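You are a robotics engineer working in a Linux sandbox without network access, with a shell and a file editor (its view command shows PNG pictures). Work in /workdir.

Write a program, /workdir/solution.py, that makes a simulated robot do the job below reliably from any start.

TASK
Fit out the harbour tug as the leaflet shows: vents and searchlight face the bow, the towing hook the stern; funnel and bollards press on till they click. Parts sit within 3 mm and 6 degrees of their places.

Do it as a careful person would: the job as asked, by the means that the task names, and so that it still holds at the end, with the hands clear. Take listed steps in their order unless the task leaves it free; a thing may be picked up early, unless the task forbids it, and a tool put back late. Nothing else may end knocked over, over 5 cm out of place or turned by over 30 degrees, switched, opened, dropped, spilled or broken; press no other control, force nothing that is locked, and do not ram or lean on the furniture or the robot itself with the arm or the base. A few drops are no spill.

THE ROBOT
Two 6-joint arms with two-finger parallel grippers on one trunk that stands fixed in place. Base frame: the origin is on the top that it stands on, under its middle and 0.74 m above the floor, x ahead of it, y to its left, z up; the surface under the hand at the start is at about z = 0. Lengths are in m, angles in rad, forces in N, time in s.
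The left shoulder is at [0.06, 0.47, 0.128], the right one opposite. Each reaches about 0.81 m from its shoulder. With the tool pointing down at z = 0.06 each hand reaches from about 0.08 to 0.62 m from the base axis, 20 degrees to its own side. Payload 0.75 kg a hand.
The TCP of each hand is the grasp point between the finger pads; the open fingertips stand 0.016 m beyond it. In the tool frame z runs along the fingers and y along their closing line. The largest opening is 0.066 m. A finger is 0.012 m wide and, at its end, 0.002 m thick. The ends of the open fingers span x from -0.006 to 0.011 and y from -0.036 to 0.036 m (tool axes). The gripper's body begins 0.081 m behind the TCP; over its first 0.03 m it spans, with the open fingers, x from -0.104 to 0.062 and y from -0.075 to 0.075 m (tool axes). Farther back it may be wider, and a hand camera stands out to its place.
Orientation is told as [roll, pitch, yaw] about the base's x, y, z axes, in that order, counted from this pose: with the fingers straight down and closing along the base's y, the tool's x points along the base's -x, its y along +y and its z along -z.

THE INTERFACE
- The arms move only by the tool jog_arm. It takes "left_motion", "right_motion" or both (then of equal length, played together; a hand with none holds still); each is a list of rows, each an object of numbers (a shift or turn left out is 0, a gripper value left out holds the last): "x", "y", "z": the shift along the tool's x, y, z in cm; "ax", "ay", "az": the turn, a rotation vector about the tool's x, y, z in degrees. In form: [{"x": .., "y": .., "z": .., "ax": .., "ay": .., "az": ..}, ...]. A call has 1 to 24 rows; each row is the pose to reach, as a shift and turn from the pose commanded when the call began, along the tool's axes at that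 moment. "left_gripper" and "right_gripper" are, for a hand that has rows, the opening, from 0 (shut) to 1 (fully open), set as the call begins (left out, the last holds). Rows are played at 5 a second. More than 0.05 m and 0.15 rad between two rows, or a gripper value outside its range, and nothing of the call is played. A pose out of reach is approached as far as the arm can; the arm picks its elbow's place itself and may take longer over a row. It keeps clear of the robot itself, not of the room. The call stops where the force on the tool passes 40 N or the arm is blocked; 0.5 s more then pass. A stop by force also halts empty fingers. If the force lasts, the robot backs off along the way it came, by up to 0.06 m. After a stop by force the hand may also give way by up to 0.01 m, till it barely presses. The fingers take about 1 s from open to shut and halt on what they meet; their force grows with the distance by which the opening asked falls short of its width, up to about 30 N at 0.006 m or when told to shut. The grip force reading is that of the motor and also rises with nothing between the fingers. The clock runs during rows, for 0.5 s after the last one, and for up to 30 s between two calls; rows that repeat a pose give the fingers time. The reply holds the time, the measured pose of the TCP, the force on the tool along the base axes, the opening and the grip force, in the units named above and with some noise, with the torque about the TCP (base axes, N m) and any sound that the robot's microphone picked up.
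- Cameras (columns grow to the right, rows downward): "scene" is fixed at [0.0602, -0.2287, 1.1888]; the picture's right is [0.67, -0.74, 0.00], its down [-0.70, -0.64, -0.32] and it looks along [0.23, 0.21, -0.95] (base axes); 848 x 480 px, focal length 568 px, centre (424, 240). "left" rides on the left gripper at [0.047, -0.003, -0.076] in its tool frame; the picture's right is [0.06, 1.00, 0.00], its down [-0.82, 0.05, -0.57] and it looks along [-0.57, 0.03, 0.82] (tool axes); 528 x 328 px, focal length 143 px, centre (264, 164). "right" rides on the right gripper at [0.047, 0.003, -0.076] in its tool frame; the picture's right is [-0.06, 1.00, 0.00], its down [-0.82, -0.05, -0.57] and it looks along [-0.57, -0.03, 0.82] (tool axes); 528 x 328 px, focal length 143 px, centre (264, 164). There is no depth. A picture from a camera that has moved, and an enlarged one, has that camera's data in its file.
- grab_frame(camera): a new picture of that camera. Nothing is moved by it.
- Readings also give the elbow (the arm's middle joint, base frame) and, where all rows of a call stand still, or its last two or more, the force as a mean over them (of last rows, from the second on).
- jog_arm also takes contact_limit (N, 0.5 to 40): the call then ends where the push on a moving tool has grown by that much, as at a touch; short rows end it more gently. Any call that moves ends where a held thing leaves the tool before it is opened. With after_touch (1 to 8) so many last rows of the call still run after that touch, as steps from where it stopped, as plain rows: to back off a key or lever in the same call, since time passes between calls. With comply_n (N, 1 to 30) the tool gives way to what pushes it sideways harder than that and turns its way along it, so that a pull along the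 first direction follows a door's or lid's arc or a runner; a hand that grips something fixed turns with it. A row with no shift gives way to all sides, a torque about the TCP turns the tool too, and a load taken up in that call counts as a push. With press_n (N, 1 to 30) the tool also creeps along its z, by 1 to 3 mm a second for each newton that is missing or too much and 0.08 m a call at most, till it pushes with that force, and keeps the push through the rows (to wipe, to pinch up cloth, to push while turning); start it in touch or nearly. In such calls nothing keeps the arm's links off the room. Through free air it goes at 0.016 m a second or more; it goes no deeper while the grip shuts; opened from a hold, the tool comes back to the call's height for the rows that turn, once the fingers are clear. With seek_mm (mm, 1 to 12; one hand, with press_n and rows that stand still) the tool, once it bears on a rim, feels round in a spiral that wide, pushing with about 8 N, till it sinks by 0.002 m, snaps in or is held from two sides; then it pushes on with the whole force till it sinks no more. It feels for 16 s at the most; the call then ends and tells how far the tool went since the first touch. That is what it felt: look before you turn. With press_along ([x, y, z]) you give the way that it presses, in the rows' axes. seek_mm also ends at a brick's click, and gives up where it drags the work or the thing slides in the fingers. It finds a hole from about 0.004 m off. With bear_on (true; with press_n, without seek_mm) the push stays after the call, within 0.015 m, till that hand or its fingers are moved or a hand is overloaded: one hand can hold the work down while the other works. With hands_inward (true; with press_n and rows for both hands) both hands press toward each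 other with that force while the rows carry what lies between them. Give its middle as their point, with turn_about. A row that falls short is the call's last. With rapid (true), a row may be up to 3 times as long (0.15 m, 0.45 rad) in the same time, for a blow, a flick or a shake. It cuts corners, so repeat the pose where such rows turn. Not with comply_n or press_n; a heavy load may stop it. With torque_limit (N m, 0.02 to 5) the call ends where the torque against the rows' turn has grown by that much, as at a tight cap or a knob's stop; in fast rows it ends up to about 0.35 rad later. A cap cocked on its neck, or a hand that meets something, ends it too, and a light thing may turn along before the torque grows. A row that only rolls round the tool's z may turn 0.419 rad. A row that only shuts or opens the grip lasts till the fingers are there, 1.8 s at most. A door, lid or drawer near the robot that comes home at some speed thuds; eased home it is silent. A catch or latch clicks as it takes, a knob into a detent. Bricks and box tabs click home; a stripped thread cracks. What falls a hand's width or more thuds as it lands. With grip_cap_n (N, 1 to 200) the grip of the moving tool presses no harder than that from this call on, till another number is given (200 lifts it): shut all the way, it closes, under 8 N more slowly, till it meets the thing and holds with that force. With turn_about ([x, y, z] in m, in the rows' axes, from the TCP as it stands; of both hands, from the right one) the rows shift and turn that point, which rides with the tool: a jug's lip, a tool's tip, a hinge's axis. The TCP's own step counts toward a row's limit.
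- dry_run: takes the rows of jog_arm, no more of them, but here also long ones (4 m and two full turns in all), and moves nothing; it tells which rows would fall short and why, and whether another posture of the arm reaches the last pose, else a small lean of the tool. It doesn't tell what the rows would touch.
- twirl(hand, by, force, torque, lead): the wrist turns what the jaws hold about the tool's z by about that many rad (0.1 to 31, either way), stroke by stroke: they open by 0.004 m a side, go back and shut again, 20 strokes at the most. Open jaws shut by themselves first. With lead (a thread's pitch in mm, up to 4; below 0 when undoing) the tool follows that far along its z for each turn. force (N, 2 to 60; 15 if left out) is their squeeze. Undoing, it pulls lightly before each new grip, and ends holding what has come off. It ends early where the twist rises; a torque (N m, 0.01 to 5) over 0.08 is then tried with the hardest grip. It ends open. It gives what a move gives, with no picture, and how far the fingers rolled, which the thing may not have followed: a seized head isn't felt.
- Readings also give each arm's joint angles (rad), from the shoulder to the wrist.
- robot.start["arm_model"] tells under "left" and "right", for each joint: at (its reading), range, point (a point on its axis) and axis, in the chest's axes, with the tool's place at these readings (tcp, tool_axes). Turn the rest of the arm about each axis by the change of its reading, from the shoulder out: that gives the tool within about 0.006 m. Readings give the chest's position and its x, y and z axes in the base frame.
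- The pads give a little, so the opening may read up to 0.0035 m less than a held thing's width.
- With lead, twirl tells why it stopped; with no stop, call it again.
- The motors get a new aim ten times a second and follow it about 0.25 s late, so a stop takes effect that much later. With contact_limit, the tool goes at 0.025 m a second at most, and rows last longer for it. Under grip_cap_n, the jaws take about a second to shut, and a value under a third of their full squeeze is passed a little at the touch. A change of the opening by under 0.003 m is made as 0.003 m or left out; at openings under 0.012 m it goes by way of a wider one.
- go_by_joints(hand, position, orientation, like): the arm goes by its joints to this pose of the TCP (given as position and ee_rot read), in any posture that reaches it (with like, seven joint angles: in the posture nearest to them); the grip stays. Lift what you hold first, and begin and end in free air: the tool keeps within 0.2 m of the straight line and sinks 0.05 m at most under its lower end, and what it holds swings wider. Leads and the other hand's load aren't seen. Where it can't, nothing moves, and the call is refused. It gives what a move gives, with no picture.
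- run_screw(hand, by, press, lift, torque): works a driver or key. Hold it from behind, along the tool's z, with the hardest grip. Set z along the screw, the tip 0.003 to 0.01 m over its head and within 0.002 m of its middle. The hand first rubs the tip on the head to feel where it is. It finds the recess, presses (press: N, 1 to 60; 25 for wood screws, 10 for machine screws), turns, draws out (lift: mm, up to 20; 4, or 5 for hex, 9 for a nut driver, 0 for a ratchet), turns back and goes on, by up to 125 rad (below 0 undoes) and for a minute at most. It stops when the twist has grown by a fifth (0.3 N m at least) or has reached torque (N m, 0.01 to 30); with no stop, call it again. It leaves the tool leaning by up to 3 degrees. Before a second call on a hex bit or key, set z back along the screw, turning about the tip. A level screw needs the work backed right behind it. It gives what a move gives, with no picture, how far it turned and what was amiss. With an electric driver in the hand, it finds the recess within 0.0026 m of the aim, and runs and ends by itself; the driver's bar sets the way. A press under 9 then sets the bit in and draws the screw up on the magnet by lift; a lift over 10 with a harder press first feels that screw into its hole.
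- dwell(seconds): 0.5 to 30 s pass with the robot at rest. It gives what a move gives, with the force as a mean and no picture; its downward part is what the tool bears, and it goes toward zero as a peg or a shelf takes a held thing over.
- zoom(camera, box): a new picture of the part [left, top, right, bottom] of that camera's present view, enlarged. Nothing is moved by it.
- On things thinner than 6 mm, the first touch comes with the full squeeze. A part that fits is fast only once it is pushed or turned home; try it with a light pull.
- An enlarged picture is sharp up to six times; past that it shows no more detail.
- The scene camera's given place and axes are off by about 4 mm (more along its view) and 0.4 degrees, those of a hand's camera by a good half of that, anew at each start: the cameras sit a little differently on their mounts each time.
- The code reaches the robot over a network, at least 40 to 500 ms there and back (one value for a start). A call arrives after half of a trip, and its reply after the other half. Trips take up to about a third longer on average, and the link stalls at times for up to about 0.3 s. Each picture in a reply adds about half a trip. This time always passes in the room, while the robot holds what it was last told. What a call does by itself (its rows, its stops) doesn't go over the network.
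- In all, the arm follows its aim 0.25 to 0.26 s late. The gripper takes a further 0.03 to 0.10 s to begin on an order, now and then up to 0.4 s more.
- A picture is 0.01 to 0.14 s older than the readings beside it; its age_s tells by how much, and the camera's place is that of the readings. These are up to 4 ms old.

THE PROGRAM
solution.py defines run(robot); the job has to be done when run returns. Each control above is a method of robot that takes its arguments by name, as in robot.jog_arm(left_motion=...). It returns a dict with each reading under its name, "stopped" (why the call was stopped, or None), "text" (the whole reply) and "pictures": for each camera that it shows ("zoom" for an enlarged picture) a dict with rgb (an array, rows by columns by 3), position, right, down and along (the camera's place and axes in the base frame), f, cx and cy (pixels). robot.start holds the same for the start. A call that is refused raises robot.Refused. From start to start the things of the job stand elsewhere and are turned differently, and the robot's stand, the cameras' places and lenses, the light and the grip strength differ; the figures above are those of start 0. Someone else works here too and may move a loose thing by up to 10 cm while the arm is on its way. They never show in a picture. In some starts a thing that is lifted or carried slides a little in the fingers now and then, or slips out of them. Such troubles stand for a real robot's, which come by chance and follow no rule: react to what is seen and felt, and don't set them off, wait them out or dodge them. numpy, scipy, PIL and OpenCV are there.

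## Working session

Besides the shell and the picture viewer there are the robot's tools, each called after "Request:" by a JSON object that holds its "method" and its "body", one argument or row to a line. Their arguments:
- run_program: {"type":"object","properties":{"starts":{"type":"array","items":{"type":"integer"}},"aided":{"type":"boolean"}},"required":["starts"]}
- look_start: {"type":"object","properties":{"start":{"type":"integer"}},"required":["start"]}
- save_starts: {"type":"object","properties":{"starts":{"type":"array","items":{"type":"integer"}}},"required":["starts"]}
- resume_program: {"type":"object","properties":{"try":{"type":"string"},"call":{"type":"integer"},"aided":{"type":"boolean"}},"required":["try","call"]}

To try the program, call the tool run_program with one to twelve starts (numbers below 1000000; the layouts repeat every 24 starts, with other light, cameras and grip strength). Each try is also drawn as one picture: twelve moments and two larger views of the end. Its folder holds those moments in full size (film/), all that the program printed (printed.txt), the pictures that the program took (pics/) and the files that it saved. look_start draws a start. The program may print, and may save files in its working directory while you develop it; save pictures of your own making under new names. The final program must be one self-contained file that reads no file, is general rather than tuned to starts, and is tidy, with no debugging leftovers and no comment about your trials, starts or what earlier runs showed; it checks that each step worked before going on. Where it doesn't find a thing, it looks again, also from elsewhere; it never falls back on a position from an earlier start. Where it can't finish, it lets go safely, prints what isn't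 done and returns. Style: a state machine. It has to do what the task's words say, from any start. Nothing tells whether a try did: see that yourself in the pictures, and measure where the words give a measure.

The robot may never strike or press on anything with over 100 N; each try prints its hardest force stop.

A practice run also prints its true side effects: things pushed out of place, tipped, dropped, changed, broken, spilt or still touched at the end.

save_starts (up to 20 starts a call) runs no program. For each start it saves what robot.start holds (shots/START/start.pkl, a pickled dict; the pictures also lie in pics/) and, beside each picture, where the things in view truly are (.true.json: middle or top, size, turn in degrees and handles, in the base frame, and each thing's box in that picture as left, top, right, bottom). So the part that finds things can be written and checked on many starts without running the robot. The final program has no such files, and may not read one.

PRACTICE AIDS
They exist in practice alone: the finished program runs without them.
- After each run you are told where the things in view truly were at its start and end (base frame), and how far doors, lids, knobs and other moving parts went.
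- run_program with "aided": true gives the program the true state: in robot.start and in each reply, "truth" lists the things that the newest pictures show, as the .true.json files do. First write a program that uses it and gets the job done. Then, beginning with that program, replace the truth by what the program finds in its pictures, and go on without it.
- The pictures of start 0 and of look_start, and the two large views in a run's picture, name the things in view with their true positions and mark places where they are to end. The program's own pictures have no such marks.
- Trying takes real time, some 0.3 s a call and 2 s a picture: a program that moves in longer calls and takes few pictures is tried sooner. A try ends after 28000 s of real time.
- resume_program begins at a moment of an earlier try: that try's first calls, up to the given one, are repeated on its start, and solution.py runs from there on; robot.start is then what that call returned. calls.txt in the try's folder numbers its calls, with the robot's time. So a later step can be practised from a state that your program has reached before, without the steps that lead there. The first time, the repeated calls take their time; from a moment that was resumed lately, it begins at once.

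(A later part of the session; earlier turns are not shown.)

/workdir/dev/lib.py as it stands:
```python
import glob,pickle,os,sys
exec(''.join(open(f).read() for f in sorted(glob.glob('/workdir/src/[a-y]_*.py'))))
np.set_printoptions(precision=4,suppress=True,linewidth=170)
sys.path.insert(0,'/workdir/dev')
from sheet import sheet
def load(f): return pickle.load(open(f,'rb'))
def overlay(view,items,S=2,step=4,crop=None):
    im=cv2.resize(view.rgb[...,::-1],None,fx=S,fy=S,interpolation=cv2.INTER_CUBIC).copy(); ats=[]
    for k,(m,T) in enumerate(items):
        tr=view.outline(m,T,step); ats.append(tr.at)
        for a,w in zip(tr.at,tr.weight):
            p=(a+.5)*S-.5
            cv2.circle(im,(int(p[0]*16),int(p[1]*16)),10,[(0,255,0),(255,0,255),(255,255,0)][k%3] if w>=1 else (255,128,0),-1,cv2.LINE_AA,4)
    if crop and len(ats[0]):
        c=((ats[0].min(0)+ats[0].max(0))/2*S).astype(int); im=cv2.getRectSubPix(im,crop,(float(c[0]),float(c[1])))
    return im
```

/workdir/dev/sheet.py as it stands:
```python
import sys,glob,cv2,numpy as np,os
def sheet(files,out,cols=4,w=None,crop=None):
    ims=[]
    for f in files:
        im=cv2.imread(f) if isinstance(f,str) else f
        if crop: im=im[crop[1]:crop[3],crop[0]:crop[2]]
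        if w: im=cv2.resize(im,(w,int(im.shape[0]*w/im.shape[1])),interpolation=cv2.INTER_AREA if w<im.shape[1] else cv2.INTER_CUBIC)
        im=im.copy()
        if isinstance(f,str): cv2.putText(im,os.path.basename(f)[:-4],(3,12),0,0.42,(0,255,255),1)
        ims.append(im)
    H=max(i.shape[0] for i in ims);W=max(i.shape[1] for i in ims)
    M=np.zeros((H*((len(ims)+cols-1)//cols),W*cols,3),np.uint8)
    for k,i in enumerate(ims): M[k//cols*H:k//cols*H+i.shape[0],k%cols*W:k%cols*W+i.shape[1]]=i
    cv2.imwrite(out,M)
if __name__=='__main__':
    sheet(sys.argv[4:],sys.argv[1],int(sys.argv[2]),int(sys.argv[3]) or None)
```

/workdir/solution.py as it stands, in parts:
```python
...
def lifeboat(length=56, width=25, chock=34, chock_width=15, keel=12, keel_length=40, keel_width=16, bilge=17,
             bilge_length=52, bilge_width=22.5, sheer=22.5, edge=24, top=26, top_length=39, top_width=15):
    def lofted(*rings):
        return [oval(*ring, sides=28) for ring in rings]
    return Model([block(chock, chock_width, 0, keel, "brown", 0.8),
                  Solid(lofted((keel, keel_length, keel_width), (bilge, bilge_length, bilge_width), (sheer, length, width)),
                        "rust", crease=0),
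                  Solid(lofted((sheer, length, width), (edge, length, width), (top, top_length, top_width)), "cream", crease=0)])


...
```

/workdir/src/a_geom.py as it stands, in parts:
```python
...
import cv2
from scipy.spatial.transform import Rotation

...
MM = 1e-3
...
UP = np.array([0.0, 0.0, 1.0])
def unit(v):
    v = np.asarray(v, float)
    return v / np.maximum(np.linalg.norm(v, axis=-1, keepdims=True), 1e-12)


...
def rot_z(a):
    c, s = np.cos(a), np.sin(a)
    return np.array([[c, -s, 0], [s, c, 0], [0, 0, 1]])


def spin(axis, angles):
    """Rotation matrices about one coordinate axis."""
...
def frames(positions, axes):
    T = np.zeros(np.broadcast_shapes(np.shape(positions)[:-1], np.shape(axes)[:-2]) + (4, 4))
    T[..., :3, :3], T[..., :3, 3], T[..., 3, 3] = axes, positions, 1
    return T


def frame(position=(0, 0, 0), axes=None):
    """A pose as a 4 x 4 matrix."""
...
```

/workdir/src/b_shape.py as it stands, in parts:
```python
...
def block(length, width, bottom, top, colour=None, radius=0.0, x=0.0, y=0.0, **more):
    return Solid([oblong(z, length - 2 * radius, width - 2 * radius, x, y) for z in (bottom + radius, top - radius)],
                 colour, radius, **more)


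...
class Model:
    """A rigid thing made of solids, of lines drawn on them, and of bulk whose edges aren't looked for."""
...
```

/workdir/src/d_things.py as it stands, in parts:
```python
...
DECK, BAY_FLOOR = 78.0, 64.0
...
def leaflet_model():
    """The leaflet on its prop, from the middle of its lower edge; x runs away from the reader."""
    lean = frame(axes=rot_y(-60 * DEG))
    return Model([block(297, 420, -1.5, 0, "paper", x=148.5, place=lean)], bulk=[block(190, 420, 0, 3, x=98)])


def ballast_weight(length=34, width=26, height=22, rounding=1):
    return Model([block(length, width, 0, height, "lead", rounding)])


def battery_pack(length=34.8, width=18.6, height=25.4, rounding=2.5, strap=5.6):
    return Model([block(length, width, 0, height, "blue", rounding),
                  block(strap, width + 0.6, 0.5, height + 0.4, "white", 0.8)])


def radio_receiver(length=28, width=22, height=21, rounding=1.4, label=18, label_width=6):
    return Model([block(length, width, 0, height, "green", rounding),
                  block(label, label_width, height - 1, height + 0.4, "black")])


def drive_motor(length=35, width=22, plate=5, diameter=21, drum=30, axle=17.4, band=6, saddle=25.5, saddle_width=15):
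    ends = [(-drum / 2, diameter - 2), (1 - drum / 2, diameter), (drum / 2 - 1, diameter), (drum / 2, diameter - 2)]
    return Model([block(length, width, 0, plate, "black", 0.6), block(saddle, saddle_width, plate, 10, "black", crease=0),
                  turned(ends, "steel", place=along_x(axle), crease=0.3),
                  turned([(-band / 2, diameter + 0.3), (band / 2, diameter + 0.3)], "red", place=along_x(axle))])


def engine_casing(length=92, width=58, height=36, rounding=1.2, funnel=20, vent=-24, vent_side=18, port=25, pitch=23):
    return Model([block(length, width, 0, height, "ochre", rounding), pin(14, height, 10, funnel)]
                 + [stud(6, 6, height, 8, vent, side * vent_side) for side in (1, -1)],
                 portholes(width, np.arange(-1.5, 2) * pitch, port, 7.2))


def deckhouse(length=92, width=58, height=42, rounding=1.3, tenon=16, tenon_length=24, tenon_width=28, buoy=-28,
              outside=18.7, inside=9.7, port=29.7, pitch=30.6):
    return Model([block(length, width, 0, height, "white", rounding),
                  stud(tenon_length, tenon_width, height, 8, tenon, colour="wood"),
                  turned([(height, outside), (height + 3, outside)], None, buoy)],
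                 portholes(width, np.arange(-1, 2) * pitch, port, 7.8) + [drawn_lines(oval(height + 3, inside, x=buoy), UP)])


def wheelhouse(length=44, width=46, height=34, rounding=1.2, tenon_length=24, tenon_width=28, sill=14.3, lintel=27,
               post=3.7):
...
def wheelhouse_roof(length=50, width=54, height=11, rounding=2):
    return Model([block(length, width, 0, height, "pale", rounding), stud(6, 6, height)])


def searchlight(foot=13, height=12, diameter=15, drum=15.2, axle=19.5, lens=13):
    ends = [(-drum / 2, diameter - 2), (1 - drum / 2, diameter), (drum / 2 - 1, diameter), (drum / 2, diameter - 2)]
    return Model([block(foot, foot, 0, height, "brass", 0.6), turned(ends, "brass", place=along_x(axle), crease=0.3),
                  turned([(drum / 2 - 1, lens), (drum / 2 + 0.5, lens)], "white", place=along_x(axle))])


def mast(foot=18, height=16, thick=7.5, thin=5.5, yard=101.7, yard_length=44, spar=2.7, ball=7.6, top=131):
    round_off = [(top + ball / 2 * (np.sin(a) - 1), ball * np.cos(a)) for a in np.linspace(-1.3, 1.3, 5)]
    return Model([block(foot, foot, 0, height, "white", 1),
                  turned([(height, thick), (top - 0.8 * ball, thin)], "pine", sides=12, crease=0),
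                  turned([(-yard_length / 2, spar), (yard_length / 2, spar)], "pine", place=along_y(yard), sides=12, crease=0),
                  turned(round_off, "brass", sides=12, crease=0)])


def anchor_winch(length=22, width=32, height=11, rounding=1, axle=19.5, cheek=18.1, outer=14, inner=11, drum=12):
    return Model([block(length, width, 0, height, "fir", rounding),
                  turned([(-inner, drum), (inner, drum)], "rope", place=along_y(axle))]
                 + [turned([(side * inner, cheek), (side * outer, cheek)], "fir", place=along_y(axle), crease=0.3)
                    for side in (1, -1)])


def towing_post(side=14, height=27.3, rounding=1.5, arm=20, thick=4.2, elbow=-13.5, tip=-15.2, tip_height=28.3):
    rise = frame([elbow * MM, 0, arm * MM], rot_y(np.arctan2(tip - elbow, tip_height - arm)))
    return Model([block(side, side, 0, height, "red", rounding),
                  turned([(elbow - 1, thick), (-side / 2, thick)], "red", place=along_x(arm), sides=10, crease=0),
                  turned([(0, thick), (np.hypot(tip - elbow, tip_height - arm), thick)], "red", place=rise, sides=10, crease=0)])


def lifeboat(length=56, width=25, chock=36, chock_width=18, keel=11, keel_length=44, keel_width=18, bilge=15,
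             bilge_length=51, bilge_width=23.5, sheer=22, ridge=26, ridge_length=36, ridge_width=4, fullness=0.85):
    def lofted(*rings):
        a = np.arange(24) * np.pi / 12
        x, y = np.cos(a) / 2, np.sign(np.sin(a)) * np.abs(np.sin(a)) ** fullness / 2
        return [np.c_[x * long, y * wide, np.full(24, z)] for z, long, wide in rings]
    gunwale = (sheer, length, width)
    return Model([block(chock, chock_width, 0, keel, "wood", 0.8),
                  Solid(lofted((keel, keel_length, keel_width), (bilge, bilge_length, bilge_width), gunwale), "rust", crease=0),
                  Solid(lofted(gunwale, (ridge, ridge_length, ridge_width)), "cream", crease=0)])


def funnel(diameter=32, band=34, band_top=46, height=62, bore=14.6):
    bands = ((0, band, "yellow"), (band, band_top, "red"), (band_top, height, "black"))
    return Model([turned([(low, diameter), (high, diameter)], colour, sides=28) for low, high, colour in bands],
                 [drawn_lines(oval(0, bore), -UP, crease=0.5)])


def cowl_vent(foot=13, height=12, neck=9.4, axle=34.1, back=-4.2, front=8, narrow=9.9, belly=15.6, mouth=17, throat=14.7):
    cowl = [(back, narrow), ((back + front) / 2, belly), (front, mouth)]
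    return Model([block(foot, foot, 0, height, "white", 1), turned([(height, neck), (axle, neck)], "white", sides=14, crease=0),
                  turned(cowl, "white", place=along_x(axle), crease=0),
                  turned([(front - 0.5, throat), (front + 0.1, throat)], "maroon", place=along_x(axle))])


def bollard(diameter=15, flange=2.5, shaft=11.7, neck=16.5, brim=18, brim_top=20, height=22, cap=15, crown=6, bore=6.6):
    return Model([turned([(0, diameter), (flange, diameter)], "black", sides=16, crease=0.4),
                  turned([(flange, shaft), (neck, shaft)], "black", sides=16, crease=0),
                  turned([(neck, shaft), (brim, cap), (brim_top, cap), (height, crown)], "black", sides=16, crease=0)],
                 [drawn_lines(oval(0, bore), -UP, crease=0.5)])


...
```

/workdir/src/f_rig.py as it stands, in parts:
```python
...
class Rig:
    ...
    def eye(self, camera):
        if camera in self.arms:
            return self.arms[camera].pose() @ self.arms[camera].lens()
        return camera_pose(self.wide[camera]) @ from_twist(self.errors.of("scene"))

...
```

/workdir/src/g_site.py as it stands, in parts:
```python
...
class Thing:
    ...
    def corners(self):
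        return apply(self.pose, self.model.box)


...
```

```bash
cd /workdir; python3 - <<'E'
import re
s=open('src/d_things.py').read()
def setp(fn,**kw):
    global s
    a=s.index(f'def {fn}('); b=s.index('):\n',a); h=s[a:b]
    for k,v in kw.items(): h,n=re.subn(rf'\b{k}=[-\d.]+',f'{k}={v}',h); assert n==1,(fn,k)
    s=s[:a]+h+s[b:]
setp('lifeboat',width=25.3,keel_length=45,keel_width=19,bilge=15.3,bilge_length=52.2,bilge_width=24.2,fullness=0.8)
setp('bollard',flange=2,shaft=12,crown=8)
s=s.replace('block(chock, chock_width, 0, keel, "wood", 0.8)','block(chock, chock_width, 0, keel, "brown", 0.8)')
s=s.replace('''    return Model([block(297, 420, -1.5, 0, "paper",''','''    return Model([block(299, 423, -1.5, 0,''').replace("x=148.5","x=149.5").replace("block(190, 420, 0, 3, x=98)","block(190, 423, 0, 3, x=98)")
open('src/d_things.py','w').write(s)
E
cat > src/d_with_kit.py <<'E'

# ---------------------------------------------------------------- the parts' kinds and places

# Each colour as the logarithms of red and of blue over green and of its brightness, all against the table's grey.
COLOURS = {"black": (0.03, -0.02, -1.15), "blue": (-0.4, 0.47, -0.36), "brass": (0.3, -0.7, -0.55),
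           "brown": (0.45, -0.3, -0.7), "cream": (0.02, -0.11, 0.36), "fir": (-0.39, -0.31, -0.88),
           "green": (-0.5, -0.56, -0.58), "lead": (0.0, 0.02, -0.4), "maroon": (0.6, -0.1, -1.2),
           "ochre": (0.26, -0.51, -0.12), "pale": (0.01, -0.01, 0.16), "pine": (0.19, -0.35, -0.02),
           "red": (1.05, -0.08, -0.68), "rope": (0.1, -0.21, 0.02), "rust": (0.7, -0.44, -0.7),
           "steel": (0.03, -0.03, -0.29), "white": (0.01, -0.03, 0.33), "wood": (0.32, -0.38, -0.22),
           "yellow": (0.14, -1.05, -0.04)}
ROUND = 24
FINGERTIP, PAD_MIDDLE = 16.3, 3.4


def pinch(axis, width, places, cost=0.0, depth=4.0):
    """Places where the fingers can close along an axis, reaching past each by depth."""
    return [(np.array(place, float), np.eye(3)[axis] if np.isscalar(axis) else axis, width, cost, depth) for place in places]


def faces(length, width, heights, cost=0.0, x=0.0):
    """Pinches on the four sides of a block, at their middles and towards their ends."""
    pinches = []
    for axis, across, along in ((1, width, length), (0, length, width)):
        steps = [0.0] if along < 30 else np.linspace(7 - along / 2, along / 2 - 7, 3 if along < 60 else 5)
        for step in steps if across < 60 else ():
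            pinches += pinch(axis, across, [[x + step * axis, step * (1 - axis), z] for z in heights], cost + abs(step) / 20)
    return pinches


def shaft(diameter, heights, cost=0.0, depth=4.0, x=0.0):
    """Pinches all round an upright cylinder."""
    return [one for a in np.arange(ROUND // 2) * 2 * np.pi / ROUND
            for one in pinch(rot_z(a)[:, 0], diameter, [[x, 0, z] for z in heights], cost, depth)]


class Kind:
    """One kind of part: turns counts its equal turns about z, and it sinks by entry (mm) into its seat."""

    def __init__(self, name, model, turns, pinches, entry=8.0, clicks=False, face=None):
        self.name, self.model, self.turns, self.entry, self.clicks, self.face = name, model, turns, entry * MM, clicks, face
        self.equals = frames(np.zeros(3), spin(2, np.arange(turns) * 2 * np.pi / turns))
        grasps, widths, costs = [], [], []
        for place, axis, width, cost, depth in pinches:
            for side in (axis, -axis):
                ahead = -UP if abs(side[2]) < 0.5 else np.eye(3)[0]
                axes = np.c_[np.cross(side, ahead), side, ahead] @ spin(1, np.arange(48) * np.pi / 24)
                grasps.append(frames((place - axes @ [PAD_MIDDLE, 0, FINGERTIP - depth]) * MM, axes))
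                widths.append(np.full(48, width * MM))
                costs.append(np.full(48, cost))
        self.grasps, self.widths, self.costs = map(np.concatenate, (grasps, widths, costs))
        self.rests = self.find_rests()
        self.usual = [rest for rest in self.rests if abs(rest[2, 2] - (not clicks)) < 0.1][:1]

    def find_rests(self):
        """The poses in which the part can lie on a level, with its middle over the origin."""
        points = np.concatenate([np.r_[s.corners + s.radius * unit(s.corners - s.corners.mean(0)) * 1.4] for s in self.model.solids])
        points = points - self.model.points.mean(0)
        rests = []
        ups = -ConvexHull(points).equations[:, :3]
        if self.turns == ROUND:
            ups = np.c_[np.hypot(ups[:, 0], ups[:, 1]), 0 * ups[:, 0], ups[:, 2]]
        ups = np.unique(np.r_[ups, np.eye(3)[[0, 2]]].round(2), axis=0)
        for up in unit(ups[np.argsort(-(points @ ups.T).min(0))]):
            R = Rotation.align_vectors([UP], [up])[0].as_matrix()
            rocked = spin(2, np.arange(8) * np.pi / 4) @ unit([0.08, 0, 1]) @ R
            stable = -(points @ rocked.T).min(0).max() > -(points @ up).min() - 0.12 * MM
            if stable and all((self.equals[:, :3, :3] @ up @ rest[2, :3]).max() < 0.97 for rest in rests):
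                lowest = min((s.corners @ up).min() - s.radius for s in self.model.solids)
                rests.append(frame([*-(R @ self.model.centre)[:2], -lowest], R))
        return rests


class Slot:
    """A part's place (mm) on the hull, or on the part in another slot, and the leaflet's step that fills it."""

    def __init__(self, step, kind, place, bearer=None):
        self.step, self.kind, self.place, self.bearer = step, kind, frame(np.array(place) * MM), bearer
        self.thing = None


def kit_slots():
    """The leaflet's steps; every part's x is to point to the bow."""
    motor = Kind("drive motor", drive_motor(), 2, pinch(1, 21, [[x, 0, 17.4] for x in (0, -9, 9)], depth=3.5)
                 + pinch(0, 30, [[0, 0, 19]], 1.0), entry=4)
    ballast = Kind("ballast weight", ballast_weight(), 2, faces(34, 26, (12, 16)) + pinch(2, 22, [[0, 0, 11]], 1.0), entry=4)
    battery = Kind("battery pack", battery_pack(), 2, faces(35, 19, (13, 18)) + pinch(2, 25.5, [[0, 0, 13]], 1.0), entry=4)
    receiver = Kind("radio receiver", radio_receiver(), 2, faces(28, 22, (11, 15)) + pinch(2, 21, [[0, 0, 10.5]], 1.0), entry=4)
    casing = Kind("engine casing", engine_casing(), 1, faces(92, 58, (24, 29)) + shaft(14, [41], 4.0, 3.5, 20)
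                  + pinch(2, 36, [[x, 0, 18] for x in (0, 38, -38)], 3.0), entry=14)
    house = Kind("deckhouse", deckhouse(), 1, faces(92, 58, (26, 34)) + faces(24, 28, [46], 3.0, 16)
                 + pinch(2, 42, [[x, y, 21] for x in (-8, 38) for y in (-20, 20)], 3.0), entry=14)
    bitt = Kind("bollard", bollard(), ROUND, shaft(12, [10], depth=3.0), clicks=True, face=-UP)
    winch = Kind("anchor winch", anchor_winch(), 2, pinch(1, 28, [[0, 0, 19.5]]) + faces(22, 32, [6.5], 0.8))
    boat = Kind("lifeboat", lifeboat(), 2, pinch(1, 25.3, [[0, 0, 20.5]]) + pinch(0, 36, [[0, 0, 5.5]], 2.0)
                + pinch(2, 26, [[0, 0, 13]], 3.0))
    post = Kind("towing post", towing_post(), 1, pinch(1, 14, [[0, 0, z] for z in (13, 20)]) + pinch(0, 14, [[0, 0, 8]], 1.0)
                + pinch(2, 27.3, [[0, 0, 13.6]], 3.0))
    vent = Kind("cowl vent", cowl_vent(), 1, faces(13, 13, [7.5]) + shaft(9.4, [19], 1.0), face=np.eye(3)[0])
    stack = Kind("funnel", funnel(), ROUND, shaft(32, [34, 46], depth=6.0), entry=10, clicks=True, face=-UP)
    bridge = Kind("wheelhouse", wheelhouse(), 2, faces(44, 46, (17, 25)) + faces(24, 28, [37.5], 4.0))
    roof = Kind("wheelhouse roof", wheelhouse_roof(), 2, faces(50, 54, [6]) + faces(6, 6, [16], 4.0)
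                + pinch(2, 11, [[x, y, 5.5] for x, y in ((18, 0), (-18, 0), (0, 20), (0, -20))], 3.0), entry=5)
    lamp = Kind("searchlight", searchlight(), 1, pinch(1, 15, [[0, 0, 19.5]]) + pinch(0, 15.7, [[0, 0, 19.5]], 0.3)
                + faces(13, 13, [7], 0.3), face=np.eye(3)[0])
    pole = Kind("mast", mast(), 2, shaft(6.8, [56]) + shaft(6.5, [70], 0.3) + shaft(6.3, [84], 1.0) + faces(18, 18, [9]))
    slots = [Slot(2, kind, [x, 0, BAY_FLOOR]) for kind, x in ((motor, -71.5), (ballast, -29.5), (battery, 29.5), (receiver, 71.5))]
    aft, fore = Slot(3, casing, [-50.5, 0, BAY_FLOOR]), Slot(3, house, [50.5, 0, BAY_FLOOR])
    slots += [aft, fore] + [Slot(4, bitt, [x, side * y, DECK]) for x, y in ((-157, 37), (130, 40)) for side in (1, -1)]
    slots += [Slot(5, kind, [x, 0, DECK]) for kind, x in ((winch, 163), (boat, -167), (post, -111))]
    slots += [Slot(6, stack, [20, 0, 36], aft)] + [Slot(6, vent, [-24, y, 36], aft) for y in (18, -18)]
    cabin = Slot(7, bridge, [16, 0, 42], fore)
    top = Slot(8, roof, [0, 0, 34], cabin)
    return slots + [cabin, top, Slot(9, lamp, [0, 0, 11], top), Slot(9, pole, [118, 0, DECK])]
E
sed -i 's/^from scipy.spatial.transform import Rotation/from scipy.spatial import ConvexHull\nfrom scipy.spatial.transform import Rotation/' src/a_geom.py
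cat > dev/k4.py <<'E'
from lib import *
import time; t=time.time(); S=kit_slots(); print(time.time()-t)
for k in dict.fromkeys(s.kind for s in S): print(k.name,len(k.grasps),len(k.model.points),len(k.usual),[(r[2,:3].round(1).tolist(),round(r[2,3]*1000,1)) for r in k.rests])
E
python3 dev/k4.py | sed 's/np.float64//g; s/-0.0/0/g; s/\.0\b//g'
```

```text
0.13565897941589355
drive motor 384 782 1 [([0, -1, 0], (11.1)), ([0, 0, 1], (0)), ([0, -0.3, -1], (27.1)), ([0, 0, -1], (28)), ([1, 0, -0.1], (18.1)), ([0.7, -0.2, -0.7], (29.1)), ([0.7, 0.2, -0.7], (29.1))]
ballast weight 864 804 1 [([0, 0, 1], (0)), ([0, 0, -1], (22)), ([0, -1, 0], (13)), ([1, 0, 0], (17))]
battery pack 864 598 1 [([0, 1, 0], (9.6)), ([0, 0, 1], (0)), ([0, 0, -1], (25.8)), ([1, 0, 0], (17.4))]
radio receiver 480 773 1 [([0, 0, 1], (0)), ([0, 1, 0], (11)), ([0, 0, -1], (21.4)), ([1, 0, 0], (14))]
engine casing 2400 876 1 [([0, 0, 1], (0)), ([0, 0, -1], (45.2)), ([0, -1, 0], (29)), ([0, 1, 0], (29)), ([-0.1, -0.4, -0.9], (46.7)), ([-0.1, 0.4, -0.9], (46.7)), ([0, -0.7, -0.7], (45.5)), ([0, 0.7, -0.7], (45.5)), ([1, 0, 0], (46)), ([-1, 0, 0], (46))]
deckhouse 1536 953 1 [([0, 0, 1], (0)), ([0.1, 0, -1], (49.2)), ([0, -1, 0], (29)), ([0, 1, 0], (29)), ([0, -0.5, -0.9], (50.3)), ([0, 0.5, -0.9], (50.3)), ([-1, 0, 0], (46)), ([1, 0, 0], (46))]
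bollard 1152 386 1 [([1, 0, 0], (7.4)), ([0, 0, 1], (0)), ([0, 0, -1], (22)), ([0.5, 0, -0.9], (21))]
anchor winch 480 703 1 [([1, 0, -0.2], (12.5)), ([0, 0, 1], (0)), ([0, -1, -0.1], (17.3)), ([-0.3, 0, -1], (27.5)), ([0, 0, -1], (28.5))]
lifeboat 288 934 1 [([0, -1, 0.2], (8.6)), ([0, -0.3, -0.9], (25.1)), ([0, 0, -1], (26)), ([0, 0, 1], (0)), ([0.9, 0, 0.5], (15.8))]
towing post 384 374 1 [([0, 1, 0], (7)), ([0, -1, 0], (7)), ([0.4, 0.9, 0], (8.8)), ([0.4, -0.9, 0], (8.8)), ([-1, 0, 0], (7)), ([0.7, 0.7, 0.1], (9)), ([0.7, -0.7, 0.1], (9)), ([0.9, 0, 0.4], (5.9)), ([-0.1, 0, -1], (27.9)), ([0, 0, 1], (0))]
funnel 2304 1109 1 [([1, 0, 0], (15.9)), ([0, 0, 1], (0)), ([0, 0, -1], (62))]
cowl vent 1344 637 1 [([-1, 0, 0.1], (6.5)), ([0.1, 1, 0], (7.2)), ([1, 0, -0.1], (7.4)), ([0.1, -1, 0], (7.2)), ([0.4, 0.9, -0.1], (9.4)), ([0.4, -0.9, -0.1], (9.4)), ([0.9, 0.3, -0.1], (9.4)), ([0.9, -0.3, -0.1], (9.4)), ([0, 0, 1], (0))]
wheelhouse 1344 702 1 [([0, 0, 1], (0)), ([0, 0, -1], (39)), ([1, 0, 0], (22)), ([0, 1, 0], (23)), ([0.4, 0, -0.9], (39.8))]
wheelhouse roof 1152 353 1 [([0, 0, 1], (0)), ([0.4, 0, -0.9], (19.3)), ([0, -0.4, -0.9], (19.4)), ([0, 0, -1], (19)), ([1, 0, 0], (25)), ([0, -1, 0], (27))]
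searchlight 384 534 1 [([0, 1, 0.1], (6.5)), ([0, -1, 0.1], (6.5)), ([1, 0, 0], (7.6)), ([-1, 0, 0], (8.1)), ([-1, 0.3, 0.1], (7.9)), ([-1, -0.3, 0.1], (7.9)), ([-0.6, 0.8, 0.1], (8.9)), ([-0.6, -0.8, 0.1], (8.9)), ([0.7, 0.7, 0], (9)), ([0.7, -0.7, 0], (9)), ([0, 0.3, -1], (26)), ([0, -0.3, -1], (26)), ([0, 0, -1], (26.9)), ([0, 0, 1], (0)), ([-0.6, 0.3, -0.8], (25.3)), ([-0.6, -0.3, -0.8], (25.3)), ([-0.6, 0, -0.8], (26.1))]
mast 3648 299 1 [([-1, 0, 0], (10.1)), ([0, -1, 0.1], (8.8)), ([0, 0, 1], (0))]
```

```bash
cd /workdir && ls -la . src dev && wc -l src/*.py
```

```text
.:
total 24988
drwxr-xr-x  8 agent agent     4096 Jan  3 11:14 .
drwxr-xr-x 22 root  root      4096 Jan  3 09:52 ..
drwxr-xr-x  2 agent agent     4096 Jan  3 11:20 dev
-rw-r--r--  1 agent agent  2964105 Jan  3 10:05 m1.png
drwxr-xr-x  2 agent agent     4096 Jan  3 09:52 pics
drwxr-xr-x 21 agent agent     4096 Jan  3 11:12 runs
drwxr-xr-x 14 agent agent     4096 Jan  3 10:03 shots
-rw-r--r--  1 agent agent    65310 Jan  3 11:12 solution.py
drwxr-xr-x  2 agent agent     4096 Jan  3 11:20 src
drwxr-xr-x  3 agent agent     4096 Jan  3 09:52 start0
-rw-r--r--  1 agent agent  1165935 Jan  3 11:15 t1.png
-rw-r--r--  1 agent agent  2082802 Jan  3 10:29 t2.png
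-rw-r--r--  1 agent agent  3579966 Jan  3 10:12 t3.png
-rw-r--r--  1 agent agent  3870664 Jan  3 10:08 t_leaf.png
-rw-r--r--  1 agent agent 11811520 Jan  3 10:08 t_mos.png

dev:
total 6384
drwxr-xr-x 2 agent agent    4096 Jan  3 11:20 .
drwxr-xr-x 8 agent agent    4096 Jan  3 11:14 ..
-rw-r--r-- 1 agent agent     278 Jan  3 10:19 T7.pkl
-rw-r--r-- 1 agent agent     655 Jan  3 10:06 base0.py
-rw-r--r-- 1 agent agent    2470 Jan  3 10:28 bundle.py
-rw-r--r-- 1 agent agent    1590 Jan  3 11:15 c1.py
-rw-r--r-- 1 agent agent  604863 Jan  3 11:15 col.pkl
-rw-r--r-- 1 agent agent    1066 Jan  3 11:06 common.py
-rw-r--r-- 1 agent agent    1711 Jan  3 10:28 f0.py
-rw-r--r-- 1 agent agent    1529 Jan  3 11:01 f1.py
-rw-r--r-- 1 agent agent    1585 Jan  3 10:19 h0.py
-rw-r--r-- 1 agent agent   10292 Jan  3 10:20 h1.pkl
-rw-r--r-- 1 agent agent     534 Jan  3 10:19 h1.py
-rw-r--r-- 1 agent agent   12606 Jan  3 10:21 h2.pkl
-rw-r--r-- 1 agent agent     717 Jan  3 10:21 h2.py
-rw-r--r-- 1 agent agent    1449 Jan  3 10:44 h3.py
-rw-r--r-- 1 agent agent   18484 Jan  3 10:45 h4.pkl
-rw-r--r-- 1 agent agent    2430 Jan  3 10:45 h4.py
-rw-r--r-- 1 agent agent    1264 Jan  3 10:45 h5.py
-rw-r--r-- 1 agent agent    3044 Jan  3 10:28 hullp.py
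-rw-r--r-- 1 agent agent     687 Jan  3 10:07 k0.py
-rw-r--r-- 1 agent agent    2847 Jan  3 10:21 k1.py
-rw-r--r-- 1 agent agent    1065 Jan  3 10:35 k2.py
-rw-r--r-- 1 agent agent    2937 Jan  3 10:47 k3.py
-rw-r--r-- 1 agent agent     254 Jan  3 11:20 k4.py
-rw-r--r-- 1 agent agent     717 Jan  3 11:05 kinds0.py
-rw-r--r-- 1 agent agent     758 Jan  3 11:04 l1.py
-rw-r--r-- 1 agent agent     875 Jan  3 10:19 lib.py
-rwxr-xr-x 1 agent agent     119 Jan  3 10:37 mk.sh
-rw-r--r-- 1 agent agent     958 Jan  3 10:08 mos.py
-rw-r--r-- 1 agent agent 4953531 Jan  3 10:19 mos7.pkl
-rw-r--r-- 1 agent agent     989 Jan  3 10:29 p1.py
-rw-r--r-- 1 agent agent    7018 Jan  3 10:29 partsp.py
-rw-r--r-- 1 agent agent    2740 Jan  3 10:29 pp.pkl
-rw-r--r-- 1 agent agent    2664 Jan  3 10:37 rA.py
-rw-r--r-- 1 agent agent    1178 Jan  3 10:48 rB.py
-rw-r--r-- 1 agent agent    1861 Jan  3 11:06 rC.py
-rw-r--r-- 1 agent agent     697 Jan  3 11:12 rD.py
-rw-r--r-- 1 agent agent  738584 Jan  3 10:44 rail.npy
-rw-r--r-- 1 agent agent    2155 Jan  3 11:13 refit.py
-rw-r--r-- 1 agent agent     441 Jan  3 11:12 s1.py
-rw-r--r-- 1 agent agent     850 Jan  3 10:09 sheet.py
-rw-r--r-- 1 agent agent    4560 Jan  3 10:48 tmp_things.py
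-rw-r--r-- 1 agent agent     354 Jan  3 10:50 v1.py
-rw-r--r-- 1 agent agent    1637 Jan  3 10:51 v2.py
-rw-r--r-- 1 agent agent    1427 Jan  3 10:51 v3.py
-rw-r--r-- 1 agent agent     650 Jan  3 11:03 v4.py
-rw-r--r-- 1 agent agent     484 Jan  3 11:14 v5.py
-rw-r--r-- 1 agent agent    3581 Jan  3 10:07 x0.py

src:
total 92
drwxr-xr-x 2 agent agent  4096 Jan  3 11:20 .
drwxr-xr-x 8 agent agent  4096 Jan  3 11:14 ..
-rw-r--r-- 1 agent agent  2712 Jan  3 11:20 a_geom.py
-rw-r--r-- 1 agent agent 10455 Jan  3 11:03 b_shape.py
-rw-r--r-- 1 agent agent 10328 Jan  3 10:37 c_view.py
-rw-r--r-- 1 agent agent 12126 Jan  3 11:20 d_things.py
-rw-r--r-- 1 agent agent  7776 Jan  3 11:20 d_with_kit.py
-rw-r--r-- 1 agent agent 10983 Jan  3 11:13 e_arm.py
-rw-r--r-- 1 agent agent  5578 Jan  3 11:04 f_rig.py
-rw-r--r-- 1 agent agent  9885 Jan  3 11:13 g_site.py
-rw-r--r-- 1 agent agent  2760 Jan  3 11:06 h_moves.py
  111 src/a_geom.py
  191 src/b_shape.py
  197 src/c_view.py
  217 src/d_things.py
  114 src/d_with_kit.py
  213 src/e_arm.py
  122 src/f_rig.py
  199 src/g_site.py
   63 src/h_moves.py
 1427 total
```

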